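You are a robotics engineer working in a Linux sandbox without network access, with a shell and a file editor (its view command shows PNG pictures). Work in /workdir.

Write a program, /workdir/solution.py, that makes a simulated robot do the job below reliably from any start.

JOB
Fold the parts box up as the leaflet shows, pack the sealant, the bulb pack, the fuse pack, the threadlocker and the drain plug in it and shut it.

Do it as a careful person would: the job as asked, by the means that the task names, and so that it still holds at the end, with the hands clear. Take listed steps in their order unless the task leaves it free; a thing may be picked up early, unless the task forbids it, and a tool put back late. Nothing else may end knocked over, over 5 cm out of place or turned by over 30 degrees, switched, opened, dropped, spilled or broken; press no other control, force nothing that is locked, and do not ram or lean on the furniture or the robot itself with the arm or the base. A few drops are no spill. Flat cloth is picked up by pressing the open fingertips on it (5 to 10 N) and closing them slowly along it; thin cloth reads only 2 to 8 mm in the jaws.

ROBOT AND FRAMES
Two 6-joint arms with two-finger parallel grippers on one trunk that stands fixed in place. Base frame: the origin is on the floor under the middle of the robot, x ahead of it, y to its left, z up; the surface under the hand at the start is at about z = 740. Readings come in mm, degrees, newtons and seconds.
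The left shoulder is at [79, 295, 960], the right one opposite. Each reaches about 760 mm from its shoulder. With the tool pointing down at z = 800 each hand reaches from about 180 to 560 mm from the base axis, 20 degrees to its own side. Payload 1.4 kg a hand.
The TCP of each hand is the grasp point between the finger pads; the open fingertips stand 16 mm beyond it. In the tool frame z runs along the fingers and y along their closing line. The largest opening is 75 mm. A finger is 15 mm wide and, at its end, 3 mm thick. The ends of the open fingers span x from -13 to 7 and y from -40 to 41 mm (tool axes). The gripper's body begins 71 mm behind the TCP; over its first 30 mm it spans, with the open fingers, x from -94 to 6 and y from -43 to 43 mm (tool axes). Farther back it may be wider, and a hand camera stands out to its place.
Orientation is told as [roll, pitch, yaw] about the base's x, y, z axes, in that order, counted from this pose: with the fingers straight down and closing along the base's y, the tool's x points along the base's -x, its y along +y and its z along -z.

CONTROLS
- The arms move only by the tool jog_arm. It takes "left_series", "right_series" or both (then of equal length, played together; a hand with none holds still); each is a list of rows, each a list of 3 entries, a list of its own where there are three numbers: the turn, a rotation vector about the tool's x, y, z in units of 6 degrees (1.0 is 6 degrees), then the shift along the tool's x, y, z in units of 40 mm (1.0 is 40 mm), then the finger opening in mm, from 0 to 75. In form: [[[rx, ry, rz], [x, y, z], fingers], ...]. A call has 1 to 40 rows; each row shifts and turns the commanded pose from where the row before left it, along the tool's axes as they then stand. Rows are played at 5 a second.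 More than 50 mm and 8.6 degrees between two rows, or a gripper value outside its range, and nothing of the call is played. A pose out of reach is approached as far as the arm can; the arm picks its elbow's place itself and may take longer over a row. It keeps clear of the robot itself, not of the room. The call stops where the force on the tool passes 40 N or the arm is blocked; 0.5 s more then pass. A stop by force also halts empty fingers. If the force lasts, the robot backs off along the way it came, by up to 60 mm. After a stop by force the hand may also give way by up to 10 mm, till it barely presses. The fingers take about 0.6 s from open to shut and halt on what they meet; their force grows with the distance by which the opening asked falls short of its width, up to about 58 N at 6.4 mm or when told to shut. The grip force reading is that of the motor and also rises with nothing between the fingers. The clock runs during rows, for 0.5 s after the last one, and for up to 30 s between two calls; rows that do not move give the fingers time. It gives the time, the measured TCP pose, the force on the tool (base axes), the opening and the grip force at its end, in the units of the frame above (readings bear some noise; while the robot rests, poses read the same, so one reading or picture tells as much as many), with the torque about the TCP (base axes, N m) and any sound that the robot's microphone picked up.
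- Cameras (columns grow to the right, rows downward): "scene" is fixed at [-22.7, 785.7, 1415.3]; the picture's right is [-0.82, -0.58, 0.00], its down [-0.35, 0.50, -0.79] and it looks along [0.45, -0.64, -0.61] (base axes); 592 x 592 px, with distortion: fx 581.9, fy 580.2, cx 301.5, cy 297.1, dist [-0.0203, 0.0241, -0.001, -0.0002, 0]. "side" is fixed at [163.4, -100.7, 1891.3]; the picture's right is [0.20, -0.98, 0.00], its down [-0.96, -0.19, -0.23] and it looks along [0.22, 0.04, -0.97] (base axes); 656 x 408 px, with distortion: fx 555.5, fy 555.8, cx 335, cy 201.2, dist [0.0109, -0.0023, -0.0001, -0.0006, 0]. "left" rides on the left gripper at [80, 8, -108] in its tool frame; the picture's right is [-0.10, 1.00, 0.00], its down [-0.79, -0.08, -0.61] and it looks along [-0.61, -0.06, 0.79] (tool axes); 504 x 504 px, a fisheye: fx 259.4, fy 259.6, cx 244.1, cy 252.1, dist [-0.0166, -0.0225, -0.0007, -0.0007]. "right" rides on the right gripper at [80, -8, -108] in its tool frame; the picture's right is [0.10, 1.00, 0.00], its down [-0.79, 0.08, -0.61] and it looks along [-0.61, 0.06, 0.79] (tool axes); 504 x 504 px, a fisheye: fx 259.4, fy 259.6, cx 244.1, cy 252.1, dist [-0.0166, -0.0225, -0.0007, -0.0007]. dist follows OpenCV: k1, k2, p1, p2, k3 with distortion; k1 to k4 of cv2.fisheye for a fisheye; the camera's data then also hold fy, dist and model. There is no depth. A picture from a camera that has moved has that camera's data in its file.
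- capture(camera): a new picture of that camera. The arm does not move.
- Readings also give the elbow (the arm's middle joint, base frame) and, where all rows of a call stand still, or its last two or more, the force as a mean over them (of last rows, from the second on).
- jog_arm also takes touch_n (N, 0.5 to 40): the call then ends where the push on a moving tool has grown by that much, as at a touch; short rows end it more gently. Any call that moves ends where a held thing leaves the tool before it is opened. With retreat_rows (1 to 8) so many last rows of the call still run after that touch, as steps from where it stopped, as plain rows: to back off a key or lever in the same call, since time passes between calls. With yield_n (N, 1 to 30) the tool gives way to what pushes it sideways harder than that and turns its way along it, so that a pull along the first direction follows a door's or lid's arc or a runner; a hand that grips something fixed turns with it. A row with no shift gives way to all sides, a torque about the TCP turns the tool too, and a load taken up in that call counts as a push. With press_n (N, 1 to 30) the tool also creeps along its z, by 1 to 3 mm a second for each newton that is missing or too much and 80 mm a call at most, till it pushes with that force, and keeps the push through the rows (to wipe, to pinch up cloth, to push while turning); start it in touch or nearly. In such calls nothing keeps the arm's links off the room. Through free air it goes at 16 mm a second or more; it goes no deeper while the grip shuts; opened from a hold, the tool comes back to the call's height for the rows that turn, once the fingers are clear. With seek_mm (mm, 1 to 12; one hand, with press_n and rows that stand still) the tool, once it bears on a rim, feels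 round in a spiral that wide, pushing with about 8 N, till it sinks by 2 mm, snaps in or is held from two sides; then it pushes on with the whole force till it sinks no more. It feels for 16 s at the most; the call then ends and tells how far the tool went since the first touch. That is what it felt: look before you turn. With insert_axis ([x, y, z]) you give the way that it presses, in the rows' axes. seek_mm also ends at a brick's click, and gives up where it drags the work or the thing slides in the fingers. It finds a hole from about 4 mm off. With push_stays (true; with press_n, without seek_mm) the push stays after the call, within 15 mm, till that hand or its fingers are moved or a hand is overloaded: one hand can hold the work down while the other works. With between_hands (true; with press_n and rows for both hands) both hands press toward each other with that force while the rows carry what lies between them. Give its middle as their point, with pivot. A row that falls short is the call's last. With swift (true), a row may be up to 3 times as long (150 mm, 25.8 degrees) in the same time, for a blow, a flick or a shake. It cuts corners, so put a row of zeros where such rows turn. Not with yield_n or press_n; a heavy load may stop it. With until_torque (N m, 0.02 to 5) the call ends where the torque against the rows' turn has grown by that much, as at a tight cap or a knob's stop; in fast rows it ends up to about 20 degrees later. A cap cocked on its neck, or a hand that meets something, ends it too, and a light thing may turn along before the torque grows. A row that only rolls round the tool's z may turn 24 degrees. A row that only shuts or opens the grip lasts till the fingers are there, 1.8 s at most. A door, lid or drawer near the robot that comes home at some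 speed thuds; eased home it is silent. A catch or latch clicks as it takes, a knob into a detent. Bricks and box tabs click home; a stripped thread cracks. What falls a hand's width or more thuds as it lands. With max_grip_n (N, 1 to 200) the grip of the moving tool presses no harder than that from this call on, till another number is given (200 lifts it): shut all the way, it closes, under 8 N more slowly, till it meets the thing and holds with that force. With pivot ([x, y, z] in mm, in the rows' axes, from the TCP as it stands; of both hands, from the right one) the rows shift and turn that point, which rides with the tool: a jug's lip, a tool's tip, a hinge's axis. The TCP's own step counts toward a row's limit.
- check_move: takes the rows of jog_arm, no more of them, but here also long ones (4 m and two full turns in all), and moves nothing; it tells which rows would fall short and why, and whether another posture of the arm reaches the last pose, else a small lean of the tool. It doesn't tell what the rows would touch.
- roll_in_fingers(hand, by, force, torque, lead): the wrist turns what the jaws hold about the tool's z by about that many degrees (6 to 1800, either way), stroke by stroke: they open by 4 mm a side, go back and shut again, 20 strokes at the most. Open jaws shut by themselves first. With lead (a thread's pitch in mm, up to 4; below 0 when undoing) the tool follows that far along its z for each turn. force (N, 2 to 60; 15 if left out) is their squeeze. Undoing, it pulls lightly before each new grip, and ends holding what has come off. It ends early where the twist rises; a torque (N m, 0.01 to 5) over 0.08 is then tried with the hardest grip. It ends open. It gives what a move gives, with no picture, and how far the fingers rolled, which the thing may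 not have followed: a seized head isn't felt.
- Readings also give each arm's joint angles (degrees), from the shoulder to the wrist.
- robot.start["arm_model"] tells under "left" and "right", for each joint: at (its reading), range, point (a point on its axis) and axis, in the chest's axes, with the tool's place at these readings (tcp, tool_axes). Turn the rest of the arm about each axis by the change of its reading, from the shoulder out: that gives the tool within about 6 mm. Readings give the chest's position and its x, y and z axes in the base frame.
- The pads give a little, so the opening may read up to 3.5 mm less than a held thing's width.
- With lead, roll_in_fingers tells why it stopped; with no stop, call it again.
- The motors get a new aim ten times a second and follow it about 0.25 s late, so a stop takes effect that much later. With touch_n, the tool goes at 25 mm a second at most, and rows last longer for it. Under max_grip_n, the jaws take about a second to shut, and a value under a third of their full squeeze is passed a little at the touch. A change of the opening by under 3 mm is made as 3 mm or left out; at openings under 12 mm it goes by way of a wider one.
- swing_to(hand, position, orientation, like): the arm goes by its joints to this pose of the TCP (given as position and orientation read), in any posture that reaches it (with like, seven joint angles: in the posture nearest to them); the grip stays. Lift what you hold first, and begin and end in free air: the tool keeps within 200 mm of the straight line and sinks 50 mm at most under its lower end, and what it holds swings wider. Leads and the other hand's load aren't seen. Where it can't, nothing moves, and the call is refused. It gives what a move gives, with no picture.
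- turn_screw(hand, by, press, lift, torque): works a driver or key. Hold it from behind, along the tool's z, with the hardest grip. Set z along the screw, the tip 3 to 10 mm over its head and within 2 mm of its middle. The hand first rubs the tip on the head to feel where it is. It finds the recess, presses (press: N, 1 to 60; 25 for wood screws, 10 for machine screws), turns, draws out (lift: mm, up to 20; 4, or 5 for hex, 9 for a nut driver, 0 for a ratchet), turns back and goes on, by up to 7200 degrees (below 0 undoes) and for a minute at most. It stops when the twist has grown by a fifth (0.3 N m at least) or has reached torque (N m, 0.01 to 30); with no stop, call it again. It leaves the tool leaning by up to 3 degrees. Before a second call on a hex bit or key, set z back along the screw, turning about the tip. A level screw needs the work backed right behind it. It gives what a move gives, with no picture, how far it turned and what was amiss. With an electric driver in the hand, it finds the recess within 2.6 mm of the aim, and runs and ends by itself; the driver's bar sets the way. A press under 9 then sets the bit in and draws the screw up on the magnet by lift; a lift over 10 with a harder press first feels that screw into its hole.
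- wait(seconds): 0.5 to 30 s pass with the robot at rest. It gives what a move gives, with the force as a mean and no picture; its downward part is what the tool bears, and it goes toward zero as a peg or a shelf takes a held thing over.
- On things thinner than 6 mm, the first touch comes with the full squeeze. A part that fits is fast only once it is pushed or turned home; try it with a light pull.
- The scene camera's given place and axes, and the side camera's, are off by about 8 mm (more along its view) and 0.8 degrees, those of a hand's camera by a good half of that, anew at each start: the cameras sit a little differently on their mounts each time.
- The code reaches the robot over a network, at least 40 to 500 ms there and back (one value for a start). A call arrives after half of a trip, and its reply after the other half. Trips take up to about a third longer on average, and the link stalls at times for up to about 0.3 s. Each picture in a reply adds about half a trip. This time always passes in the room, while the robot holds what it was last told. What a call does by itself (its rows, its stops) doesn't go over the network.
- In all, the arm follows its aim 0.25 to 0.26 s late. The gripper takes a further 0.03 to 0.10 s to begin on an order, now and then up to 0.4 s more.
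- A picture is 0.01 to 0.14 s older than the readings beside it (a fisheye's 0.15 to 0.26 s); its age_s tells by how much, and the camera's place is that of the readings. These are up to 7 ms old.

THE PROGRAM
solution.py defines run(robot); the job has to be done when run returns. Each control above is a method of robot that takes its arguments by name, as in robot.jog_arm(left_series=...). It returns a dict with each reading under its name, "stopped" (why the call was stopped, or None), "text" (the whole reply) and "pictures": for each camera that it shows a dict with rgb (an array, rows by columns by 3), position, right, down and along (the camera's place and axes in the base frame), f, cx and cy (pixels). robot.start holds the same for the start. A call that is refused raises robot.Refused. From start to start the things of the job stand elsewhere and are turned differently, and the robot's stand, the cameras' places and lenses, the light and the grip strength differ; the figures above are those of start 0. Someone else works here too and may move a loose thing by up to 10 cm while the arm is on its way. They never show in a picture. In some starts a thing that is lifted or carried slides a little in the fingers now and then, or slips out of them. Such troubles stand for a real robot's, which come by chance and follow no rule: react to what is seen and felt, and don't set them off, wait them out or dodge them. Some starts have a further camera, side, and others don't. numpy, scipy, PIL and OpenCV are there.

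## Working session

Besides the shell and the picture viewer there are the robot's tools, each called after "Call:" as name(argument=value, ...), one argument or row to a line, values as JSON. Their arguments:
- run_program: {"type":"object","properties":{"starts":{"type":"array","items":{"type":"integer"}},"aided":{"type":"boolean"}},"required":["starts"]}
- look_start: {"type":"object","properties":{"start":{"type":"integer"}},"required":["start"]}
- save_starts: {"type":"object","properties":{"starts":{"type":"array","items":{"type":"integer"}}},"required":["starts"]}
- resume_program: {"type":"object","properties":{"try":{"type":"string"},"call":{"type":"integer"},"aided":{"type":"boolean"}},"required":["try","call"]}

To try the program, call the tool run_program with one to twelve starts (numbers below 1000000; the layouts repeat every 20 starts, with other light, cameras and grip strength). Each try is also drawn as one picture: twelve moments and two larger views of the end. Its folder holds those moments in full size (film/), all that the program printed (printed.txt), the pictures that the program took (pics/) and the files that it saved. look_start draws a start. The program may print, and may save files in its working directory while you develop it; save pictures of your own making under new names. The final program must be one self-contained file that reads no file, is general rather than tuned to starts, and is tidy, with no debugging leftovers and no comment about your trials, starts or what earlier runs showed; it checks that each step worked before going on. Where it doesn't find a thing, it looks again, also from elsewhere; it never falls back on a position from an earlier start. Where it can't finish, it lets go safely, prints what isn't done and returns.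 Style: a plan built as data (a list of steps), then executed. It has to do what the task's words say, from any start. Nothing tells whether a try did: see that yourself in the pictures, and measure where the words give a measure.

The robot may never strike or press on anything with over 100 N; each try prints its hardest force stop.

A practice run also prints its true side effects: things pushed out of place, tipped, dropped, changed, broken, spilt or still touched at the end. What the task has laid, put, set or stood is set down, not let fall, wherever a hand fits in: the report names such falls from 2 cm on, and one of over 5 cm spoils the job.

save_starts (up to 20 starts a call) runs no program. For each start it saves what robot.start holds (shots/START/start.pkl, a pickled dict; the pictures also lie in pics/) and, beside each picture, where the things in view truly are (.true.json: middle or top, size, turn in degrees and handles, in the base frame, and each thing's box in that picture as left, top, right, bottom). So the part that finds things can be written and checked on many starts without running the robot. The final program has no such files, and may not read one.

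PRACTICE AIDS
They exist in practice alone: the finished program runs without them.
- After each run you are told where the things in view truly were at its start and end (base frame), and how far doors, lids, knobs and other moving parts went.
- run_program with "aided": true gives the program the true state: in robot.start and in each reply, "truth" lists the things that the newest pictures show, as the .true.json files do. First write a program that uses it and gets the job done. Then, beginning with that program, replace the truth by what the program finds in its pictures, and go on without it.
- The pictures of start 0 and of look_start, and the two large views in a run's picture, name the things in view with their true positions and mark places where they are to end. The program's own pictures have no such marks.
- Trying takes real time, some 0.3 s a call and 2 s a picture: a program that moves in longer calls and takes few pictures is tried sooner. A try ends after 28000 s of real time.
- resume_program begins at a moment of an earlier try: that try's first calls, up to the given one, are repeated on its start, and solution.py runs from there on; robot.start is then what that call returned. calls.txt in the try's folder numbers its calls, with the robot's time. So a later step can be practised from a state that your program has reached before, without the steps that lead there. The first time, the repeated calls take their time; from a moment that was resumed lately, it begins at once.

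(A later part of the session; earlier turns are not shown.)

```bash
cd /workdir/dev && cat > sl1.py <<'E'
from lg import *
import os
for d in sorted(sum((glob.glob('/workdir/runs/'+p+'*') for p in sys.argv[1:]),[])):
    if not os.path.exists(d+'/log2.pkl'): continue
    L=load2(d.split('/')[-1]);ks=sorted(L);i=ks[0]
    while i<ks[-1]:
        if not L[i][1]['at'].startswith('slide_to'): i+=1;continue
        j=i
        while j in L and L[j][1]['at'].startswith('slide_to'): j+=1
        if j not in L: break
        both=[c for c in range(i,j) if 'left_series' in L[c][1] and 'right_series' in L[c][1]]
        b=max([c for c in range(ks[0],i) if L[c][0]=='capture' and any(t['name']=='parts box' for t in L[c][2].get('truth',[]))],default=None)
        if b and L[j][0]=='capture' and len(both)>=4:
            T0,T1=truth_box(L[b]).pose,truth_box(L[j]).pose;o=[]
            for h in SIDE:
                A=[arms_of(L[c][1],L[c][2])[h] for c in both];p=[apply(a.pose,HEEL) for a in A];w=apply(A[2].aim,HEEL)-apply(A[1].aim,HEEL)
                got=apply(T1@inverse(T0),p[1])-p[1]
                o.append(f"{h[0]} want {w[0]:5.0f},{w[1]:4.0f} td {(p[1]-apply(A[1].aim,HEEL))[0]:3.0f} hand-want {(p[-2]-p[1]-w)[0]:3.0f},{(p[-2]-p[1]-w)[1]:3.0f} card-want {(got-w)[0]:3.0f},{(got-w)[1]:3.0f}")
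            print(d[14:].replace('_start','.').ljust(7),' | '.join(o))
        i=j
E
python sl1.py 076 077 080 081 | head -60
```

```text
076.10  l want    38, 134 td  -5 hand-want   2, -4 card-want  -9,-21 | r want  -168,  87 td  -2 hand-want   1, -8 card-want  22,-21
076.10  l want    10,  23 td  -5 hand-want   1, -5 card-want  -1,-10 | r want   -22,  22 td  -4 hand-want   3, -5 card-want   6,-10
076.10  l want     3,  10 td  -5 hand-want   1, -3 card-want   2, -6 | r want    -7,  10 td  -4 hand-want   3, -2 card-want   3, -6
076.17  l want    -3,  13 td  -5 hand-want   3,  1 card-want   7, -3 | r want    66,   8 td  -8 hand-want  13,  3 card-want -12, -3
076.17  l want     1,   1 td  -5 hand-want  11, -0 card-want   4,  1 | r want    12,   0 td  -5 hand-want   3,  1 card-want   1,  1
076.18  l want   -32,  -0 td  -4 hand-want   4, -1 card-want   9, -1 | r want   -63,  -1 td  -4 hand-want   9, -2 card-want  15, -1
076.18  l want    -6,  -1 td  -3 hand-want   5, -1 card-want   6, -0 | r want   -14,  -1 td  -4 hand-want   6, -0 card-want   5, -0
076.18  l want    -4,   1 td  -4 hand-want   5, -1 card-want   4, -1 | r want    -8,   1 td  -5 hand-want   5, -0 card-want   8, -1
076.18  l want    -9,  14 td  -5 hand-want   5, -7 card-want   5, -6 | r want   -22,  14 td  -5 hand-want   6, -6 card-want   4, -6
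076.5   l want    48, -99 td  -5 hand-want   5,  2 card-want  -2, 19 | r want  -137,-137 td  -3 hand-want   8,  5 card-want  23, 19
076.5   l want     7, -20 td  -4 hand-want   4,  2 card-want  -2,  8 | r want   -21, -20 td  -4 hand-want   8,  6 card-want  11,  8
076.5   l want    -1,  -8 td  -2 hand-want   2,  5 card-want   4,  6 | r want    -8,  -8 td  -3 hand-want   6,  4 card-want   4,  6
080.11  l want    92, -44 td  -5 hand-want   6,  5 card-want -10, 11 | r want  -140,-105 td  -3 hand-want   4,  0 card-want  27, 11
080.11  l want    12, -11 td  -5 hand-want   7,  2 card-want   4,  3 | r want   -24, -12 td  -3 hand-want   7,  1 card-want   7,  3
080.11  l want    -3,  -1 td  -4 hand-want   3,  1 card-want   2,  1 | r want    -8,  -1 td  -3 hand-want   8,  1 card-want   7,  1
080.12  l want    27,  57 td  -3 hand-want   1,  1 card-want  -6,-11 | r want    66,  56 td  -5 hand-want   8, -3 card-want  -4,-11
080.12  l want     5,  11 td  -4 hand-want   1, -3 card-want   1, -5 | r want     5,  11 td  -5 hand-want   5, -2 card-want   1, -5
080.12  l want   -14, -11 td  -4 hand-want   5,  5 card-want   5,  5 | r want    -3, -11 td  -6 hand-want   3,  3 card-want   1,  5
080.12  l want    31,   1 td  -5 hand-want   3, -1 card-want  -4,  1 | r want    23,   1 td  -4 hand-want   2,  2 card-want  -2,  1
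080.12  l want     7,  -1 td  -6 hand-want  12, -1 card-want   0, -1 | r want     4,  -1 td  -7 hand-want   7,  0 card-want   3, -1
080.13  l want    59, 118 td  -5 hand-want   3, -1 card-want -10,-22 | r want   -57, 104 td  -3 hand-want   1,-10 card-want   8,-22
080.13  l want    10,  25 td  -4 hand-want   3, -5 card-want   1,-11 | r want    -7,  25 td  -4 hand-want   3, -3 card-want   3,-11
080.13  l want     1,  11 td  -5 hand-want   2, -5 card-want  -1, -9 | r want    -3,  11 td  -3 hand-want   3, -6 card-want   3, -9
080.17  l want    -3,  13 td  -4 hand-want   3,  2 card-want   4, -4 | r want    66,   8 td  -7 hand-want  10,  4 card-want -15, -4
080.17  l want     1,   2 td  -5 hand-want   5,  2 card-want   4,  1 | r want    17,   1 td  -4 hand-want   2,  1 card-want  -3,  1
080.17  l want    26,   2 td  -5 hand-want   6, -2 card-want   3, -1 | r want    33,   2 td  -5 hand-want   6,  4 card-want  -4, -1
080.17  l want     2,   2 td  -5 hand-want   2, -0 card-want   0,  1 | r want     9,   2 td  -3 hand-want   1, -1 card-want  -1,  1
080.18  l want   -32,   0 td  -4 hand-want   6,  0 card-want  10, -2 | r want   -63,  -1 td  -4 hand-want  12, -2 card-want  16, -2
080.18  l want    -8,  -1 td  -5 hand-want   6, -0 card-want   5,  1 | r want   -17,  -1 td  -4 hand-want  10,  1 card-want  14,  1
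080.18  l want    -6,  -0 td  -6 hand-want   7, -1 card-want   8,  0 | r want   -12,  -0 td  -4 hand-want   4, -0 card-want   6,  0
080.18  l want    -6,   0 td  -5 hand-want   5, -2 card-want   5, -0 | r want    -9,   0 td  -4 hand-want   8,  0 card-want   8, -0
080.18  l want    -5,   1 td  -4 hand-want   6, -1 card-want   5, -1 | r want    -6,   1 td  -4 hand-want   7,  0 card-want   6, -1
080.18  l want    -4,   0 td  -4 hand-want   5, -0 card-want   4, -0 | r want    -7,   0 td  -5 hand-want   7,  0 card-want   7, -0
080.18  l want    -5,  15 td  -5 hand-want   3, -3 card-want   3, -9 | r want   -11,  15 td  -7 hand-want   6, -7 card-want   9, -9
080.18  l want    -3,  11 td  -4 hand-want   4, -5 card-want   1, -7 | r want    -7,  11 td  -6 hand-want   5, -5 card-want   5, -7
080.18  l want    -3,   7 td  -4 hand-want   3, -4 card-want   4, -6 | r want    -6,   7 td  -4 hand-want   5, -4 card-want  -0, -6
080.18  l want     9,   9 td  -9 hand-want   1, -3 card-want  -3, -5 | r want     5,   9 td  -5 hand-want   3, -1 card-want   1, -5
080.7   l want   180, -92 td  -4 hand-want   4,  6 card-want -60, 36 | r want   -34, -91 td  -3 hand-want   6,  2 card-want  13, 22
080.7   l want    74, -16 td  -4 hand-want  12,  1 card-want -25,  8 | r want   -13, -24 td  -4 hand-want   4,  4 card-want   5,  9
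080.7   l want    28,  -7 td  -5 hand-want   7,  1 card-want -11,  5 | r want    -4,  -8 td  -4 hand-want   3,  3 card-want   4,  5
080.7   l want     2, -18 td  -4 hand-want   2,  8 card-want  -1, 10 | r want    -3, -18 td  -4 hand-want   5,  4 card-want   4, 10
080.7   l want    -1, -14 td  -4 hand-want   2, 10 card-want   0, 11 | r want    -4, -14 td  -4 hand-want   5,  9 card-want   3, 11
080.7   l want    -2, -11 td  -3 hand-want   3,  8 card-want   2, 11 | r want    -4, -11 td  -5 hand-want   6,  7 card-want   4, 11
080.7   l want   -11, -10 td  -3 hand-want   8,  7 card-want   4,  8 | r want    -3, -10 td  -5 hand-want   4,  4 card-want   4,  8
080.7   l want    17,  -5 td  -4 hand-want   3, -1 card-want  -1,  1 | r want    16,  -5 td  -4 hand-want   3,  1 card-want  -0,  1
080.8   l want    84, 134 td  -5 hand-want   6, -2 card-want -12,-22 | r want    74, 134 td  -4 hand-want   4, -1 card-want -10,-22
080.8   l want    11,  19 td  -4 hand-want   4,  1 card-want   1, -5 | r want    10,  19 td  -7 hand-want   6,  1 card-want   2, -5
080.9   l want   -27,  75 td  -4 hand-want   3, -2 card-want   2,-16 | r want    92,  59 td  -4 hand-want  11, -0 card-want -12,-16
080.9   l want    -6,  16 td  -5 hand-want   3, -2 card-want   7, -5 | r want    14,  16 td  -3 hand-want   4, -2 card-want  -4, -5
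080.9   l want   -19, -11 td  -5 hand-want   3,  3 card-want   3,  5 | r want    -1, -12 td  -2 hand-want   1,  5 card-want   0,  5
080.9   l want    12,  -4 td  -4 hand-want  11, -0 card-want  -5,  2 | r want    -1,  -4 td  -3 hand-want   2,  1 card-want   1,  2
080.9   l want     8,  -1 td  -6 hand-want  12, -1 card-want   3,  0 | r want     3,  -1 td  -3 hand-want   2, -0 card-want   0,  0
081.12  l want    27,  57 td  -4 hand-want   3, -1 card-want  -5,-11 | r want    66,  56 td  -4 hand-want  11,  0 card-want  -3,-11
081.12  l want     2,  10 td  -3 hand-want   1, -2 card-want   3, -3 | r want     5,  10 td  -5 hand-want   6, -0 card-want   0, -3
081.12  l want    28,   0 td  -4 hand-want   7, -3 card-want  -1, -0 | r want    29,   0 td  -4 hand-want   4,  0 card-want  -2, -0
081.12  l want     6,  -1 td  -5 hand-want   8, -2 card-want  -0, -0 | r want     4,  -1 td  -4 hand-want   5, -0 card-want   2, -0
081.13  l want    59, 118 td  -4 hand-want   3, -2 card-want -10,-22 | r want   -57, 104 td  -4 hand-want   1, -8 card-want   9,-22
081.13  l want    10,  25 td  -4 hand-want   2, -3 card-want   1,-11 | r want    -7,  25 td  -4 hand-want   2, -6 card-want   2,-11
081.13  l want    -0,  11 td  -5 hand-want   4, -3 card-want   0, -9 | r want    -3,  11 td  -5 hand-want   3, -4 card-want   3, -9
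081.18  l want   -32,  -0 td  -4 hand-want   5, -1 card-want   9, -1 | r want   -63,  -1 td  -3 hand-want  11, -2 card-want  15, -1
```

```bash
cd /workdir/dev && python - <<'E'
from ed import *
cut('p6','    def slide_to_station','    def lead_to_station','''    def slide_to_station(self, press=13):
        """Both hands press on the card and slide it over the table. The soft arms catch up as the press eases."""
        def heels():
            return np.array([apply(arm.pose, HEEL) * (1, 1, 0) for arm in spots])

        spots = {arm: self.spot_to_slide(role) for role, arm in self.arms.items()}
        for arm, spot in spots.items():
            self.bench.travel(arm, self.pressing(arm, spot, 70, opening=60))
        for heights, step in (([(10, 0)], 20), ([(2, 0), (2, press)], 4)):
            self.hands.move({arm: [self.pressing(arm, spot, *height, None) for height in heights]
                             for arm, spot in spots.items()}, step=step)
        paths, before = {}, heels()
        count = int(max(norm((self.slid(arm.aim) - arm.aim)[:3, 3]) for arm in spots) / 8) + 2
        for arm in spots:
            poses = [self.slid(arm.aim, share) for share in np.linspace(0, 1, count)]
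            force = press * (0.35 * unit((poses[1] - poses[0])[:3, 3]) - Z)
            easing = [Way(poses[-1], None, force * share, HEEL) for share in np.linspace(0.9, 0.2, 8)]
            paths[arm] = [Way(pose, None, force, HEEL) for pose in poses] + easing
        self.hands.move(paths, step=20, still=1)
        after = before + 0.85 * (heels() - before)
        yaw = math.degrees(math.asin(np.cross(unit(before[1] - before[0]), unit(after[1] - after[0]))[2]))
        self.box.pose = shifted(about(before[0], Z, yaw) @ self.box.pose, after[0] - before[0])
        for arm in spots:
            arm.aim = shifted(arm.pose, 3 * Z)
        self.hands.move({arm: [Way(arm.aim), Way(shifted(arm.aim, 68 * Z))] for arm in spots}, step=20)
        self.bench.measure(self.front)

''')
sub('p6','''    def spot_to_slide''','''    def slid(self, pose, share=1):
        """A pressing hand's pose on the way to the station. It goes a little farther, as the card lags behind it."""
        move, start = self.station @ inverse(self.box.pose), self.box.pose[:3, 3]
        path = (move @ pose - pose)[:3, 3]
        lag = min(12, 4.5 + 0.15 * norm(path)) * unit(path) - 3 * X
        return shifted(about(start, Z, heading(move) * share) @ pose, (self.station[:3, 3] - start + lag) * share)

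    def spot_to_slide''')
sub('p6','poses = [move @ pose for move in (np.eye(4), self.station @ inverse(self.box.pose)) for pose in (low, high)]','poses = [low, high, self.slid(low), self.slid(high)]')
E
grep -n "def unit" -A3 ../src/p1_geometry.py; timeout 550 python dry2.py 18 7 10 2>&1 | grep -v "tight.*'box'" | cut -c1-200; cd ..; dev/use.sh dev
```

```text
  carry seal r 18 0 [579, -342] -> [383, -430]
== 18 station [370, 38]
  carry seal r 18 0 [383, -430] -> [362, -16]
  carry bulb r 18 0 [504, -471] -> [381, 59]
  draw fuse [667, -386] [527, -383]
  carry fuse r 18 0 [527, -383] -> [326, 58]
  draw thre [652, 362] [513, 373]
  carry thre l 18 0 [513, 373] -> [430, 33]
  carry drai l 24 0 [594, 447] -> [329, 19]
  robot 1020 cpu 33
  carry bulb r 18 0 [453, -206] -> [455, -385]
  carry seal r 0 0 [280, -279] -> [320, -385]
== 7 station [374, -41]
  carry seal r 18 0 [320, -385] -> [361, 13]
  carry bulb r 18 0 [455, -385] -> [380, -62]
  draw fuse [643, -234] [526, -311]
  carry fuse r 18 0 [526, -311] -> [325, -61]
  carry thre l 18 0 [209, 574] -> [429, -36]
  carry drai l 18 0 [395, 497] -> [328, -22]
  robot 996 cpu 26
  carry thre l 18 0 [532, 238] -> [530, 430]
== 10 station [370, -36]
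  carry seal r 18 0 [396, -414] -> [358, 18]
  carry bulb r 18 0 [552, -448] -> [376, -57]
  draw fuse [702, -467] [568, -426]
  carry fuse r -6 0 [568, -426] -> [321, -56]
  carry thre l 18 0 [530, 430] -> [425, -32]
  carry drai l 36 0 [670, 329] -> [324, -17]
  robot 978 cpu 20
3 solution.py
```

Call:
run_program(
  starts=[18,14,16,19,2,4],
  aided=true,
)

```text
start 18: the program ran to its end; ended at 1256 s after 574 calls; force stops 0; side effects: none; picture: runs/083_start18/film.png
truly, at the start (base frame, mm): parts box middle [433.0, 39.0, 741.0], turned -176.0 degrees; sealant middle [579.0, -342.0, 751.0], turned 100.0 degrees; parts box inside top [433.0, 37.0, 743.0], turned -176.0 degrees; bulb pack middle [504.0, -471.0, 751.0], turned 134.0 degrees; fuse pack middle [667.0, -386.0, 749.0], turned 82.0 degrees; threadlocker middle [654.0, 346.0, 750.0], turned -84.0 degrees; drain plug middle [594.0, 447.0, 751.0], turned -119.0 degrees; parts box inner wall middle [422.0, 206.0, 741.0], turned to -0.0 degrees (shut 90.0, open 0.0); parts box lid flap middle [452.0, -271.0, 741.0], turned to 0.0 degrees (shut 90.0, open 0.0); parts box wall top middle [424.0, 176.0, 741.0], turned to -0.0 degrees (shut 90.0, open 0.0); parts box right lid wing middle [329.0, -183.0, 741.0], turned to 0.0 degrees (shut 90.0, open 0.0); parts box front wall middle [426.0, 147.0, 741.0], turned to -0.0 degrees (shut 90.0, open 0.0); parts box right front ear middle [298.0, 138.0, 741.0], turned to -0.0 degrees (shut 90.0, open 0.0); parts box lid middle [446.0, -172.0, 741.0], turned to 0.0 degrees (shut 90.0, open 0.0)
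truly, at the end (base frame, mm): parts box middle [380.0, 36.0, 741.0], turned 179.0 degrees; sealant middle [360.0, -15.0, 758.0], turned 0.0 degrees; parts box inside top [379.0, 34.0, 743.0], turned 179.0 degrees; bulb pack middle [384.0, 61.0, 754.0], turned -90.0 degrees; fuse pack middle [333.0, 60.0, 752.0], turned 180.0 degrees; threadlocker middle [433.0, 43.0, 753.0], turned 90.0 degrees; drain plug middle [333.0, 19.0, 754.0], turned 128.0 degrees; parts box wall top middle [380.0, 115.0, 794.0], turned to 92.1 degrees (shut 90.0, open 0.0); parts box right front ear middle [308.0, 115.0, 768.0], turned to 89.6 degrees (shut 90.0, open 0.0); parts box front wall middle [380.0, 118.0, 768.0], turned to 89.5 degrees (shut 90.0, open 0.0); parts box inner wall middle [380.0, 111.0, 768.0], turned to 87.1 degrees (shut 90.0, open 0.0); parts box lid flap middle [380.0, 106.0, 772.0], turned to 87.3 degrees (shut 90.0, open 0.0); parts box left front ear middle [452.0, 114.0, 768.0], turned to 89.6 degrees (shut 90.0, open 0.0); parts box back wall middle [379.0, -47.0, 768.0], turned to 87.6 degrees (shut 90.0, open 0.0); parts box right back ear middle [307.0, -42.0, 768.0], turned to 89.5 degrees (shut 90.0, open 0.0); parts box lid middle [379.0, 29.0, 794.0], turned to 92.4 degrees (shut 90.0, open 0.0)
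truly, parts that move: parts box inner wall turns from 90 (shut) to 0 (open) degrees: -0 at the start, -0.2 to 107.7 on the way, 87.1 at the end; parts box lid flap turns from 90 (shut) to 0 (open) degrees: 0 at the start, 0 to 111.9 on the way, 87.3 at the end; parts box wall top turns from 90 (shut) to 0 (open) degrees: -0 at the start, -0 to 98.1 on the way, 92.1 at the end; parts box right lid wing turns from 90 (shut) to 0 (open) degrees: 0 at the start, 0 to 172 on the way, 94.7 at the end; parts box front wall turns from 90 (shut) to 0 (open) degrees: -0 at the start, -0.1 to 90.5 on the way, 89.5 at the end; parts box right front ear turns from 90 (shut) to 0 (open) degrees: -0 at the start, -69.3 to 151.3 on the way, 89.6 at the end; parts box lid turns from 90 (shut) to 0 (open) degrees: 0 at the start, -0.4 to 92.4 on the way, 92.4 at the end; parts box right side turns from 90 (shut) to 0 (open) degrees: 0 at the start, 0 to 158.7 on the way, 90 at the end
fails [1] left [] t 1256

start 14: the program ran to its end; ended at 1400 s after 572 calls; force stops 0; side effects: none; picture: runs/083_start14/film.png
truly, at the start (base frame, mm): parts box middle [334.0, 32.0, 741.0], turned -17.0 degrees; sealant middle [492.0, -147.0, 751.0], turned -99.0 degrees; parts box inside top [334.0, 33.0, 743.0], turned -17.0 degrees; bulb pack middle [297.0, -254.0, 751.0], turned 112.0 degrees; fuse pack middle [416.0, -240.0, 749.0], turned 92.0 degrees; threadlocker middle [281.0, 497.0, 750.0], turned -114.0 degrees; drain plug middle [494.0, 399.0, 751.0], turned 122.0 degrees; parts box lid middle [395.0, 234.0, 741.0], turned to 0.0 degrees (shut 90.0, open 0.0); parts box back wall middle [365.0, 135.0, 741.0], turned to -0.0 degrees (shut 90.0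, open 0.0); parts box left lid wing middle [283.0, 271.0, 741.0], turned to 0.0 degrees (shut 90.0, open 0.0); parts box right lid wing middle [508.0, 203.0, 741.0], turned to 0.0 degrees (shut 90.0, open 0.0); parts box lid flap middle [423.0, 328.0, 741.0], turned to 0.0 degrees (shut 90.0, open 0.0); parts box left back ear middle [242.0, 171.0, 741.0], turned to 0.0 degrees (shut 90.0, open 0.0); parts box right back ear middle [487.0, 98.0, 741.0], turned to 0.0 degrees (shut 90.0, open 0.0); parts box left side middle [211.0, 69.0, 741.0], turned to 0.0 degrees (shut 90.0, open 0.0); parts box right side middle [457.0, -5.0, 741.0], turned to 0.0 degrees (shut 90.0, open 0.0)
truly, at the end (base frame, mm): parts box middle [378.0, -23.0, 741.0], turned -1.0 degrees; sealant middle [367.0, 31.0, 754.0], turned 179.0 degrees; parts box inside top [378.0, -21.0, 743.0], turned -1.0 degrees; bulb pack middle [383.0, -43.0, 754.0], turned -91.0 degrees; fuse pack middle [326.0, -43.0, 752.0], turned -1.0 degrees; threadlocker middle [430.0, -2.0, 753.0], turned 88.0 degrees; drain plug middle [330.0, -2.0, 754.0], turned 35.0 degrees; parts box wall top middle [376.0, -101.0, 795.0], turned to 88.7 degrees (shut 90.0, open 0.0); parts box front wall middle [376.0, -105.0, 768.0], turned to 89.5 degrees (shut 90.0, open 0.0); parts box left front ear middle [304.0, -100.0, 768.0], turned to 89.6 degrees (shut 90.0, open 0.0); parts box inner wall middle [376.0, -98.0, 769.0], turned to 90.5 degrees (shut 90.0, open 0.0); parts box lid flap middle [376.0, -93.0, 773.0], turned to 87.5 degrees (shut 90.0, open 0.0); parts box right front ear middle [448.0, -103.0, 768.0], turned to 89.6 degrees (shut 90.0, open 0.0); parts box left back ear middle [308.0, 57.0, 768.0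], turned to 89.5 degrees (shut 90.0, open 0.0); parts box back wall middle [380.0, 60.0, 768.0], turned to 87.6 degrees (shut 90.0, open 0.0); parts box right back ear middle [452.0, 54.0, 768.0], turned to 89.5 degrees (shut 90.0, open 0.0)
truly, parts that move: parts box lid turns from 90 (shut) to 0 (open) degrees: 0 at the start, -0.3 to 92.2 on the way, 92.2 at the end; parts box back wall turns from 90 (shut) to 0 (open) degrees: -0 at the start, -1 to 87.6 on the way, 87.6 at the end; parts box left lid wing turns from 90 (shut) to 0 (open) degrees: 0 at the start, 0 to 172 on the way, 96.6 at the end; parts box right lid wing turns from 90 (shut) to 0 (open) degrees: 0 at the start, 0 to 172 on the way, 98 at the end; parts box lid flap turns from 90 (shut) to 0 (open) degrees: 0 at the start, 0 to 111.8 on the way, 87.5 at the end; parts box left back ear turns from 90 (shut) to 0 (open) degrees: 0 at the start, -73.3 to 155.8 on the way, 89.5 at the end; parts box right back ear turns from 90 (shut) to 0 (open) degrees: 0 at the start, -73.8 to 155.5 on the way, 89.5 at the end; parts box left side turns from 90 (shut) to 0 (open) degrees: 0 at the start, 0 to 159.3 on the way, 90.5 at the end
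fails [] left [] t 1400

start 16: the program ran to its end; ended at 1185 s after 557 calls; force stops 0; side effects: none; picture: runs/083_start16/film.png
truly, at the start (base frame, mm): parts box middle [384.0, 9.0, 741.0], turned -9.0 degrees; sealant middle [285.0, -258.0, 751.0], turned 161.0 degrees; parts box inside top [384.0, 11.0, 743.0], turned -9.0 degrees; bulb pack middle [405.0, -269.0, 751.0], turned -140.0 degrees; fuse pack middle [425.0, -374.0, 749.0], turned -123.0 degrees; threadlocker middle [415.0, 492.0, 750.0], turned 54.0 degrees; drain plug middle [496.0, 460.0, 751.0], turned 87.0 degrees; parts box back wall middle [401.0, 116.0, 741.0], turned to -0.0 degrees (shut 90.0, open 0.0); parts box lid middle [418.0, 218.0, 741.0], turned to 0.0 degrees (shut 90.0, open 0.0); parts box left lid wing middle [302.0, 240.0, 741.0], turned to 0.0 degrees (shut 90.0, open 0.0); parts box left back ear middle [275.0, 136.0, 741.0], turned to 0.0 degrees (shut 90.0, open 0.0); parts box lid flap middle [433.0, 315.0, 741.0], turned to 0.0 degrees (shut 90.0, open 0.0); parts box left side middle [258.0, 30.0, 741.0], turned to 0.0 degrees (shut 90.0, open 0.0); parts box wall top middle [362.0, -127.0, 741.0], turned to -0.0 degrees (shut 90.0, open 0.0); parts box inner wall middle [357.0, -156.0, 741.0], turned to -0.0 degrees (shut 90.0, open 0.0); parts box right lid wing middle [534.0, 202.0, 741.0], turned to 0.0 degrees (shut 90.0, open 0.0)
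truly, at the end (base frame, mm): parts box middle [371.0, -32.0, 741.0], turned 0.0 degrees; sealant middle [359.0, 22.0, 754.0], turned -180.0 degrees; parts box inside top [371.0, -30.0, 743.0], turned 0.0 degrees; bulb pack middle [376.0, -50.0, 754.0], turned -89.0 degrees; fuse pack middle [321.0, -53.0, 752.0], turned -180.0 degrees; threadlocker middle [427.0, -46.0, 753.0], turned -90.0 degrees; drain plug middle [325.0, -14.0, 754.0], turned 34.0 degrees; parts box wall top middle [371.0, -110.0, 795.0], turned to 89.2 degrees (shut 90.0, open 0.0); parts box front wall middle [371.0, -114.0, 768.0], turned to 89.5 degrees (shut 90.0, open 0.0); parts box left front ear middle [299.0, -110.0, 768.0], turned to 89.6 degrees (shut 90.0, open 0.0); parts box inner wall middle [371.0, -107.0, 769.0], turned to 90.0 degrees (shut 90.0, open 0.0); parts box lid flap middle [371.0, -102.0, 773.0], turned to 87.6 degrees (shut 90.0, open 0.0); parts box right front ear middle [443.0, -110.0, 768.0], turned to 89.6 degrees (shut 90.0, open 0.0); parts box back wall middle [371.0, 51.0, 768.0], turned to 87.6 degrees (shut 90.0, open 0.0); parts box left back ear middle [299.0, 47.0, 768.0], turned to 89.5 degrees (shut 90.0, open 0.0); parts box lid middle [371.0, -25.0, 795.0], turned to 92.0 degrees (shut 90.0, open 0.0)
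truly, parts that move: parts box back wall turns from 90 (shut) to 0 (open) degrees: -0 at the start, -1.1 to 87.6 on the way, 87.6 at the end; parts box lid turns from 90 (shut) to 0 (open) degrees: 0 at the start, -0.4 to 92 on the way, 92 at the end; parts box left lid wing turns from 90 (shut) to 0 (open) degrees: 0 at the start, 0 to 172 on the way, 95.3 at the end; parts box left back ear turns from 90 (shut) to 0 (open) degrees: 0 at the start, -72.7 to 155.6 on the way, 89.5 at the end; parts box lid flap turns from 90 (shut) to 0 (open) degrees: 0 at the start, 0 to 115.8 on the way, 87.6 at the end; parts box left side turns from 90 (shut) to 0 (open) degrees: 0 at the start, 0 to 159.1 on the way, 90 at the end; parts box wall top turns from 90 (shut) to 0 (open) degrees: -0 at the start, -0 to 97.9 on the way, 89.2 at the end; parts box inner wall turns from 90 (shut) to 0 (open) degrees: -0 at the start, -0 to 111.4 on the way, 90 at the end
fails [] left [] t 1185

start 19: the program ran to its end; ended at 1172 s after 514 calls; force stops 0; side effects: none; picture: runs/083_start19/film.png
truly, at the start (base frame, mm): parts box middle [420.0, -193.0, 741.0], turned 5.0 degrees; sealant middle [403.0, -548.0, 751.0], turned 172.0 degrees; parts box inside top [420.0, -191.0, 743.0], turned 5.0 degrees; bulb pack middle [416.0, -442.0, 751.0], turned 29.0 degrees; fuse pack middle [526.0, -461.0, 749.0], turned 35.0 degrees; threadlocker middle [373.0, 213.0, 750.0], turned 124.0 degrees; drain plug middle [683.0, 219.0, 751.0], turned -46.0 degrees; parts box left lid wing middle [286.0, 11.0, 741.0], turned to 0.0 degrees (shut 90.0, open 0.0); parts box left back ear middle [284.0, -96.0, 741.0], turned to 0.0 degrees (shut 90.0, open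 0.0); parts box lid middle [403.0, 18.0, 741.0], turned to 0.0 degrees (shut 90.0, open 0.0); parts box back wall middle [412.0, -85.0, 741.0], turned to -0.0 degrees (shut 90.0, open 0.0); parts box lid flap middle [395.0, 116.0, 741.0], turned to 0.0 degrees (shut 90.0, open 0.0); parts box left side middle [293.0, -203.0, 741.0], turned to 0.0 degrees (shut 90.0, open 0.0); parts box right lid wing middle [520.0, 31.0, 741.0], turned to 0.0 degrees (shut 90.0, open 0.0); parts box right back ear middle [539.0, -75.0, 741.0], turned to 0.0 degrees (shut 90.0, open 0.0); parts box left front ear middle [302.0, -310.0, 741.0], turned to -0.0 degrees (shut 90.0, open 0.0)
truly, at the end (base frame, mm): parts box middle [376.0, -40.0, 741.0], turned -1.0 degrees; sealant middle [364.0, 14.0, 754.0], turned 180.0 degrees; bulb pack middle [382.0, -61.0, 754.0], turned 89.0 degrees; fuse pack middle [327.0, -59.0, 752.0], turned 0.0 degrees; threadlocker middle [431.0, -23.0, 753.0], turned 89.0 degrees; drain plug middle [330.0, -21.0, 754.0], turned -142.0 degrees; parts box wall top middle [375.0, -119.0, 795.0], turned to 88.6 degrees (shut 90.0, open 0.0); parts box front wall middle [375.0, -122.0, 768.0], turned to 89.5 degrees (shut 90.0, open 0.0); parts box left front ear middle [303.0, -117.0, 768.0], turned to 89.6 degrees (shut 90.0, open 0.0); parts box inner wall middle [375.0, -115.0, 769.0], turned to 90.6 degrees (shut 90.0, open 0.0); parts box lid flap middle [375.0, -111.0, 773.0], turned to 87.6 degrees (shut 90.0, open 0.0); parts box right front ear middle [447.0, -120.0, 768.0], turned to 89.6 degrees (shut 90.0, open 0.0); parts box lid middle [377.0, -33.0, 795.0], turned to 92.1 degrees (shut 90.0, open 0.0); parts box left back ear middle [306.0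, 40.0, 768.0], turned to 89.5 degrees (shut 90.0, open 0.0); parts box back wall middle [378.0, 42.0, 768.0], turned to 87.6 degrees (shut 90.0, open 0.0); parts box left lid wing middle [281.0, -35.0, 774.0], turned to 95.5 degrees (shut 90.0, open 0.0)
truly, parts that move: parts box left lid wing turns from 90 (shut) to 0 (open) degrees: 0 at the start, 0 to 172 on the way, 95.5 at the end; parts box left back ear turns from 90 (shut) to 0 (open) degrees: 0 at the start, -72.9 to 155.6 on the way, 89.5 at the end; parts box lid turns from 90 (shut) to 0 (open) degrees: 0 at the start, -0.3 to 92.1 on the way, 92.1 at the end; parts box back wall turns from 90 (shut) to 0 (open) degrees: -0 at the start, -0.8 to 87.6 on the way, 87.6 at the end; parts box lid flap turns from 90 (shut) to 0 (open) degrees: 0 at the start, 0 to 116.6 on the way, 87.6 at the end; parts box left side turns from 90 (shut) to 0 (open) degrees: 0 at the start, 0 to 159.2 on the way, 90.3 at the end; parts box right lid wing turns from 90 (shut) to 0 (open) degrees: 0 at the start, 0 to 172 on the way, 97 at the end; parts box right back ear turns from 90 (shut) to 0 (open) degrees: 0 at the start, -72.6 to 155.4 on the way, 89 at the end
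fails [] left [] t 1172

start 2: the program ran to its end; ended at 1184 s after 553 calls; force stops 0; side effects: none; picture: runs/083_start2/film.png
truly, at the start (base frame, mm): parts box middle [470.0, -123.0, 741.0], turned 19.0 degrees; sealant middle [541.0, -396.0, 751.0], turned 0.0 degrees; parts box inside top [469.0, -122.0, 743.0], turned 19.0 degrees; bulb pack middle [395.0, -419.0, 751.0], turned 130.0 degrees; fuse pack middle [648.0, -480.0, 749.0], turned -171.0 degrees; threadlocker middle [433.0, 400.0, 750.0], turned 143.0 degrees; drain plug middle [523.0, 240.0, 751.0], turned -11.0 degrees; parts box lid flap middle [371.0, 170.0, 741.0], turned to 0.0 degrees (shut 90.0, open 0.0); parts box left front ear middle [383.0, -266.0, 741.0], turned to -0.0 degrees (shut 90.0, open 0.0); parts box lid middle [402.0, 77.0, 741.0], turned to 0.0 degrees (shut 90.0, open 0.0); parts box right lid wing middle [513.0, 118.0, 741.0], turned to 0.0 degrees (shut 90.0, open 0.0); parts box left lid wing middle [290.0, 43.0, 741.0], turned to 0.0 degrees (shut 90.0, open 0.0); parts box inner wall middle [523.0, -282.0, 741.0], turned to -0.0 degrees (shut 90.0, open 0.0)
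truly, at the end (base frame, mm): parts box middle [379.0, -29.0, 741.0], turned 0.0 degrees; sealant middle [365.0, 25.0, 754.0], turned 0.0 degrees; parts box inside top [379.0, -27.0, 743.0], turned 0.0 degrees; bulb pack middle [383.0, -49.0, 754.0], turned -90.0 degrees; fuse pack middle [328.0, -50.0, 752.0], turned -180.0 degrees; threadlocker middle [434.0, -12.0, 753.0], turned 89.0 degrees; drain plug middle [333.0, -11.0, 754.0], turned -162.0 degrees; parts box wall top middle [379.0, -108.0, 795.0], turned to 88.9 degrees (shut 90.0, open 0.0); parts box left front ear middle [307.0, -107.0, 768.0], turned to 89.6 degrees (shut 90.0, open 0.0); parts box front wall middle [379.0, -111.0, 768.0], turned to 89.5 degrees (shut 90.0, open 0.0); parts box inner wall middle [379.0, -104.0, 769.0], turned to 90.3 degrees (shut 90.0, open 0.0); parts box lid flap middle [379.0, -99.0, 773.0], turned to 87.4 degrees (shut 90.0, open 0.0); parts box right front ear middle [451.0, -108.0, 768.0], turned to 89.6 degrees (shut 90.0, open 0.0); parts box left back ear middle [307.0, 50.0, 768.0], turned to 89.5 degrees (shut 90.0, open 0.0); parts box back wall middle [379.0, 54.0, 768.0], turned to 87.6 degrees (shut 90.0, open 0.0); parts box lid middle [379.0, -22.0, 795.0], turned to 92.3 degrees (shut 90.0, open 0.0)
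truly, parts that move: parts box lid flap turns from 90 (shut) to 0 (open) degrees: 0 at the start, 0 to 108.5 on the way, 87.4 at the end; parts box left front ear turns from 90 (shut) to 0 (open) degrees: -0 at the start, -70.1 to 151.8 on the way, 89.6 at the end; parts box lid turns from 90 (shut) to 0 (open) degrees: 0 at the start, -0.4 to 92.3 on the way, 92.3 at the end; parts box right lid wing turns from 90 (shut) to 0 (open) degrees: 0 at the start, 0 to 172 on the way, 96.8 at the end; parts box left lid wing turns from 90 (shut) to 0 (open) degrees: 0 at the start, 0 to 172 on the way, 94.8 at the end; parts box inner wall turns from 90 (shut) to 0 (open) degrees: -0 at the start, -0 to 109.1 on the way, 90.3 at the end; parts box left side turns from 90 (shut) to 0 (open) degrees: 0 at the start, 0 to 158.7 on the way, 90 at the end; parts box wall top turns from 90 (shut) to 0 (open) degrees: -0 at the start, -0.3 to 97 on the way, 88.9 at the end
fails [4] left [] t 1184

start 4: the program ran to its end; ended at 1418 s after 552 calls; force stops 1, the hardest at 40 N; side effects: none; picture: runs/083_start4/film.png
truly, at the start (base frame, mm): parts box middle [482.0, 3.0, 741.0], turned -2.0 degrees; sealant middle [426.0, -310.0, 751.0], turned -28.0 degrees; parts box inside top [482.0, 5.0, 743.0], turned -2.0 degrees; bulb pack middle [319.0, -212.0, 751.0], turned -124.0 degrees; fuse pack middle [498.0, -396.0, 749.0], turned 148.0 degrees; threadlocker middle [237.0, 324.0, 750.0], turned -104.0 degrees; drain plug middle [349.0, 532.0, 751.0], turned -120.0 degrees; parts box left back ear middle [358.0, 115.0, 741.0], turned to 0.0 degrees (shut 90.0, open 0.0); parts box left lid wing middle [372.0, 222.0, 741.0], turned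 to 0.0 degrees (shut 90.0, open 0.0); parts box left side middle [354.0, 7.0, 741.0], turned to 0.0 degrees (shut 90.0, open 0.0); parts box left front ear middle [351.0, -100.0, 741.0], turned to -0.0 degrees (shut 90.0, open 0.0); parts box back wall middle [486.0, 111.0, 741.0], turned to -0.0 degrees (shut 90.0, open 0.0); parts box lid middle [489.0, 214.0, 741.0], turned to 0.0 degrees (shut 90.0, open 0.0); parts box inner wall middle [477.0, -164.0, 741.0], turned to -0.0 degrees (shut 90.0, open 0.0); parts box wall top middle [478.0, -135.0, 741.0], turned to -0.0 degrees (shut 90.0, open 0.0); parts box front wall middle [479.0, -105.0, 741.0], turned to -0.0 degrees (shut 90.0, open 0.0)
truly, at the end (base frame, mm): parts box middle [379.0, -28.0, 741.0], turned 1.0 degrees; sealant middle [364.0, 27.0, 754.0], turned 1.0 degrees; parts box inside top [379.0, -26.0, 743.0], turned 1.0 degrees; bulb pack middle [385.0, -45.0, 754.0], turned -89.0 degrees; fuse pack middle [330.0, -48.0, 752.0], turned -178.0 degrees; threadlocker middle [433.0, -8.0, 753.0], turned 91.0 degrees; drain plug middle [332.0, -8.0, 754.0], turned 90.0 degrees; parts box wall top middle [380.0, -106.0, 795.0], turned to 88.5 degrees (shut 90.0, open 0.0); parts box left front ear middle [309.0, -108.0, 768.0], turned to 89.6 degrees (shut 90.0, open 0.0); parts box front wall middle [380.0, -110.0, 768.0], turned to 89.5 degrees (shut 90.0, open 0.0); parts box inner wall middle [380.0, -103.0, 769.0], turned to 90.7 degrees (shut 90.0, open 0.0); parts box lid flap middle [380.0, -98.0, 773.0], turned to 87.6 degrees (shut 90.0, open 0.0); parts box right front ear middle [452.0, -105.0, 768.0], turned to 89.6 degrees (shut 90.0, open 0.0); parts box back wall middle [378.0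, 55.0, 768.0], turned to 87.6 degrees (shut 90.0, open 0.0); parts box left back ear middle [306.0, 49.0, 768.0], turned to 89.5 degrees (shut 90.0, open 0.0); parts box lid middle [379.0, -21.0, 795.0], turned to 92.1 degrees (shut 90.0, open 0.0)
truly, parts that move: parts box left back ear turns from 90 (shut) to 0 (open) degrees: 0 at the start, -73.2 to 155.8 on the way, 89.5 at the end; parts box left lid wing turns from 90 (shut) to 0 (open) degrees: 0 at the start, 0 to 172 on the way, 96.5 at the end; parts box left side turns from 90 (shut) to 0 (open) degrees: 0 at the start, 0 to 159.3 on the way, 90.8 at the end; parts box left front ear turns from 90 (shut) to 0 (open) degrees: -0 at the start, -68.2 to 151.9 on the way, 89.6 at the end; parts box back wall turns from 90 (shut) to 0 (open) degrees: -0 at the start, -2.6 to 87.6 on the way, 87.6 at the end; parts box lid turns from 90 (shut) to 0 (open) degrees: 0 at the start, -0.3 to 92.1 on the way, 92.1 at the end; parts box inner wall turns from 90 (shut) to 0 (open) degrees: -0 at the start, -0 to 112.1 on the way, 90.7 at the end; parts box wall top turns from 90 (shut) to 0 (open) degrees: -0 at the start, -0.3 to 93.5 on the way, 88.5 at the end
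fails [] left [] t 1418
```

```bash
cd /workdir/dev && python notable.py 083 20; python sl1.py 083 | cut -c1-140
```

```text
== 083_start14
[17] @333 t880 press the tabs home [377, -26] -1
   SOUND 338 click, click
   IW25(23) FS20(18) FWi25(19) flap21(20) FS97(95) NWi21(18) NS20(17) NS96(95) FBE87(87) NBE87(87) FFE87(86) NFE88(87) FW50(51) IW26(26) FW52(51) IW30(31) FW90(90) IW180(179) FW90(90) IW180(179) NWi99(98) FWi100(100) flap62(64) lid87(87) lid91(92)
== 083_start16
[17] @321 t746 press the tabs home [371, -38] 0
   SOUND 325 click, click
   IW24(23) FS20(17) FWi18(18) flap18(18) FS96(95) NWi21(18) NS20(17) NS96(95) FBE86(86) NBE87(87) FFE87(86) NFE88(87) FW42(49) IW36(25) FW49(50) IW37(30) FW90(90) IW180(179) FW90(90) IW180(179) NWi97(97) FWi99(99) flap62(64) lid90(90) lid91(92)
== 083_start18
[0] @0 t0 look round
  #42 fuse 0.33 MISSED [667, -386, 749]
[1] @62 t156 make room and bring the blank near [433, 38] 4
   STOP 73 set_down:1864 stopped in row 17 (right hand): the held thing left the tool; the commanded pose is now the measured one
  ! While trying to make room and bring the blank near: a move was cut short: stopped in row 17 (right hand): the held thing left the tool; the commanded pose is now the 
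  FAILED
[5] @128 t314 lift the flap [375, 19] 2
  #136 ok 81/0.88 e [-8, -2] flap18(19)~4
[17] @319 t757 press the tabs home [378, 38] 0
   SOUND 323 click, click
[23] @426 t944 pack the fuse pack [377, 41] 0
  #433 fuse 0.60 at [688, -433] e[-10, -2] 1
   IW26(24) FS16(15) FWi19(18) FS96(95) NWi23(16) NS20(15) NS96(95) FBE87(86) NBE89(87) FFE87(87) NFE87(87) FW44(50) IW37(25) IW40(25) FW52(51) IW26(28) FW90(90) IW180(179) FW90(90) IW180(179) NWi97(97) FWi99(99) flap59(62) lid88(89) lid91(92)
== 083_start19
[15] @234 t635 break the crease of the wall top [375, -44] -
  #244 NO 126/0.82 FW50(50) IW28(29)~8
  #246 NO 172/0.86 e [-1, 3] FW16(50)~4 IW20(29)~15
[16] @248 t664 roll the inner wall in [375, -45] -1
   SOUND 272 click, click
   IW24(23) FS19(17) FWi20(18) flap21(20) FS96(95) NWi21(19) NS22(17) NS96(95) FBE86(86) NBE87(87) FFE87(86) NFE88(87) FW44(49) IW33(26) IW40(29) FW90(90) IW180(179) FW90(90) IW180(179) NWi97(97) FWi99(99) flap63(65) lid89(90) lid91(92)
== 083_start2
[4] @111 t269 lift the far wing [373, -34] -1
  #123 NO 158/1.00 e [0, -3] FWi15~10
  FAILED
[16] @276 t686 roll the inner wall in [377, -33] 0
   SOUND 297 click, click
   IW22(21) FS20(17) FWi9(9) FWi8(9) FWi28(24) flap20(19) FS96(95) NWi23(19) NS22(18) NS95(95) FBE86(86) NBE87(88) FFE87(86) NFE88(87) FW44(48) IW32(25) FW50(50) IW39(30) FW90(90) IW180(179) FW90(90) IW180(179) NWi97(97) FWi98(98) flap59(61) lid89(89) lid91(92)
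== 083_start4
[8] @172 t487 lift the near side [364, -30] -1
   STOP 180 break_crease:1420 stopped in row 14 (right hand): the force on the tool passed its limit at 40 N (the readings are from after the stop); the commanded pose is
  ! While trying to lift the near side: a move was cut short: stopped in row 14 (right hand): the force on the tool passed its limit at 40 N (the readings are from after 
[17] @313 t872 press the tabs home [379, -28] 1
   SOUND 317 click, click
   IW24(23) FS20(18) FWi24(19) flap19(20) FS97(96) NWi18(18) NS18(15) NS96(95) FBE86(86) NBE87(87) FFE87(86) NFE88(88) FW49(50) IW25(24) FW45(46) IW43(32) FW90(90) IW180(179) FW90(90) IW180(179) NWi98(98) FWi100(100) flap63(65) lid91(92) lid91(92)
083.14  l want   -59, -66 td  -4 hand-want   2,  6 card-want   6, 14 | r want    94, -84 td  -4 hand-want   6,  1 card-want -17, 13
083.14  l want     5, -14 td  -4 hand-want   1,  2 card-want   0,  6 | r want    15, -12 td  -4 hand-want   3,  1 card-want  -2,  4
083.16  l want   -77, -49 td  -3 hand-want   7,  7 card-want  18, 12 | r want    13, -61 td  -3 hand-want   3,  5 card-want  -6, 17
083.16  l want   -21, -30 td  -4 hand-want   5,  7 card-want   8, 13 | r want     1, -31 td  -3 hand-want   2,  7 card-want   0, 14
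083.16  l want     7, -10 td  -4 hand-want   8, -2 card-want  -4,  4 | r want     3, -10 td  -4 hand-want   3,  4 card-want  -0,  4
083.18  l want   -63,  -0 td  -5 hand-want   5, -1 card-want  16, -1 | r want   -94,  -1 td  -4 hand-want   9, -1 card-want  14, -1
083.18  l want    24,  22 td  -5 hand-want   4, -2 card-want  -4, -8 | r want     7,  23 td  -4 hand-want   2, -4 card-want   0, -9
083.18  l want     7,   5 td  -4 hand-want   2,  1 card-want  -2, -1 | r want     8,   4 td  -4 hand-want   3,  1 card-want  -3, -0
083.18  l want   -31,  -1 td  -5 hand-want   6, -2 card-want  12, -0 | r want   -32,  -1 td  -4 hand-want   6, -2 card-want  13, -0
083.19  l want   -27, 168 td  -4 hand-want   5, -4 card-want   6,-27 | r want   -68, 166 td  -3 hand-want   2, -5 card-want   6,-26
083.19  l want    -1,  23 td  -4 hand-want   4, -2 card-want   2,-10 | r want     1,  23 td  -3 hand-want   1, -2 card-want  -0,-10
083.2   l want    -1, 114 td  -6 hand-want   6, -0 card-want   2,-21 | r want  -163,  83 td  -4 hand-want   3, -5 card-want  18,-15
083.2   l want     6,  18 td  -6 hand-want   2, -4 card-want  -2, -8 | r want   -12,  18 td  -5 hand-want   4, -4 card-want   7, -8
083.4   l want  -135, -45 td  -4 hand-want   6,  4 card-want  17,  9 | r want  -118, -45 td  -3 hand-want   4,  4 card-want  15,  9
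```

```bash
cd /workdir/dev && cat ../solution.py | head -3; grep -A9 '^\[1\]' ../runs/083_start18/notes.txt | cut -c1-130 | head -24; grep -A4 '^\[21\]' ../runs/083_start18/notes.txt | cut -c1-130; echo; grep -A5 '^\[21\]' ../runs/081_start12/notes.txt | cut -c1-130; cat > th1.py <<'E'
"""th1.py RUN name: true track of a thing"""
from lg import *
L=load2(sys.argv[1]);last=None
for i,(n,k,r) in L.items():
    if n=='capture':
        for t in r.get('truth',[]):
            if t['name'].startswith(sys.argv[2]):
                v=(r1(t['centre']),r1(t['yaw']),r1(t['size']))
                if last is None or norm(np.subtract(v[0],last[0]))>2: print(i,*v);last=v
E
python th1.py 083_start18 seal; python th1.py 081_start12 seal; grep -n "KINDS = " -B3 -A12 ../src/p3_vision.py | cut -c1-190
```

```text
import sys; sys.path.insert(0,'/workdir/dev')
from dj import *
def run(robot): dev_run(robot)
[1] @62 t156 make room and bring the blank near [433, 38] 4
  #65 seal 0.71 at [578, -344] e[-2, -2] 0
   STOP 73 set_down:1864 stopped in row 17 (right hand): the held thing left the tool; the commanded pose is now the measured one
  ! While trying to make room and bring the blank near: a move was cut short: stopped in row 17 (right hand): the held thing left 
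  FAILED
[1] @75 t194 make room and bring the blank near [433, 38] 4
  #77 seal 0.44 at [486, -394] e[4, 1] -1
  #79 seal 0.48 at [484, -392] e[2, 3] -1
  #95 seal 0.45 at [383, -433] e[3, -4] -0
[2] @102 t244 lift the inner wall [372, 38] 1
  #111 ok 79/0.94 e [-4, 2] IW26(24)
[3] @111 t270 lift the far side [375, 23] 1
  #119 ok 122/0.99 FS16(15)
[4] @119 t290 lift the far wing [377, 21] 3
  #122 ok 144/0.85 e [-5, -1]
[21] @382 t870 pack the sealant [377, 40] 0
  #386 seal 0.47 at [382, -432] e[2, -3] -0
  #395 ok 168/0.87 e [-1, 5]
  #404 ok 162/0.86 e [-1, 6]
[22] @404 t908 pack the bulb pack [378, 44] 0

[21] @410 t1023 pack the sealant [366, -38] 0
  #414 seal 0.70 at [474, -389] e[0, -2] -1
   STOP 422 set_down:1845 stopped in row 6 (right hand): the held thing left the tool; the commanded pose is now the measured one
  ! While trying to pack the sealant: a move was cut short: stopped in row 6 (right hand): the held thing left the tool; the comma
  FAILED
[21] @424 t1055 pack the sealant [366, -38] 0
  #426 seal 0.69 at [476, -335] e[-2, 0] 1
  #428 seal 0.70 at [477, -337] e[-1, -2] -1
[22] @446 t1090 pack the bulb pack [366, -36] 0
  #448 bulb 0.54 at [350, -386] e[0, -1] -1
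[23] @466 t1126 pack the fuse pack [365, -35] 0
4 [579, -342, 751] 100 [105, 30, 22]
77 [482, -395, 755] 48 [105, 30, 22]
95 [380, -429, 755] 0 [105, 30, 22]
395 [360, -14, 826] -1 [105, 30, 22]
404 [360, -13, 758] 0 [105, 30, 22]
4 [474, -387, 751] -168 [105, 30, 22]
426 [478, -335, 751] -170 [105, 30, 22]
437 [352, 16, 824] -179 [105, 30, 22]
446 [352, 18, 754] -179 [105, 30, 22]
553 [353, 21, 754] -180 [105, 30, 22]
375-        (corners_of((0.5 * x, -0.78 * y, height), (0.9 * x, -0.14 * y, height)), -2, 0)], 0)
376-
377-
378:KINDS = {
379-    "sealant": carton(105, 30, 22, (0.95, 0.36), -0.6),
380-    "bulb pack": carton(70, 36, 23, (-0.94, -0.06), 1),
381-    "fuse pack": carton(60, 40, 18, (-0.19, 0.64), 1),
382-    "threadlocker": Kind(83, 32, 20, (0.94, -0.44), [
383-        (slab(-48, 16, 23, 2, 18), -1, 0), (slab(9, 38, 4.5, 8, 14), -0.5, 1.5), (slab(-41, 9, 15, 4, 17), 1, 0),
384-        (slab(-34, 0, 10, 20, 20), -0.3, 0.5)], -16),
385-    "drain plug": Kind(20, 20, 23, (0.4, -0.08), [
386-        (drum(17, 0, 20), -0.3, 0), (drum(10, 0, 9), 0, -0.5), (drum(10.5, 10.5, 11.5), 1.5, 0), (drum(6.5, 12, 23), -0.3, 0),
387-        (drum(6.5, 23, 23), -0.3, 0.7)], 0)}
388-
389-
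390-def hue_share(kind, ground):
```

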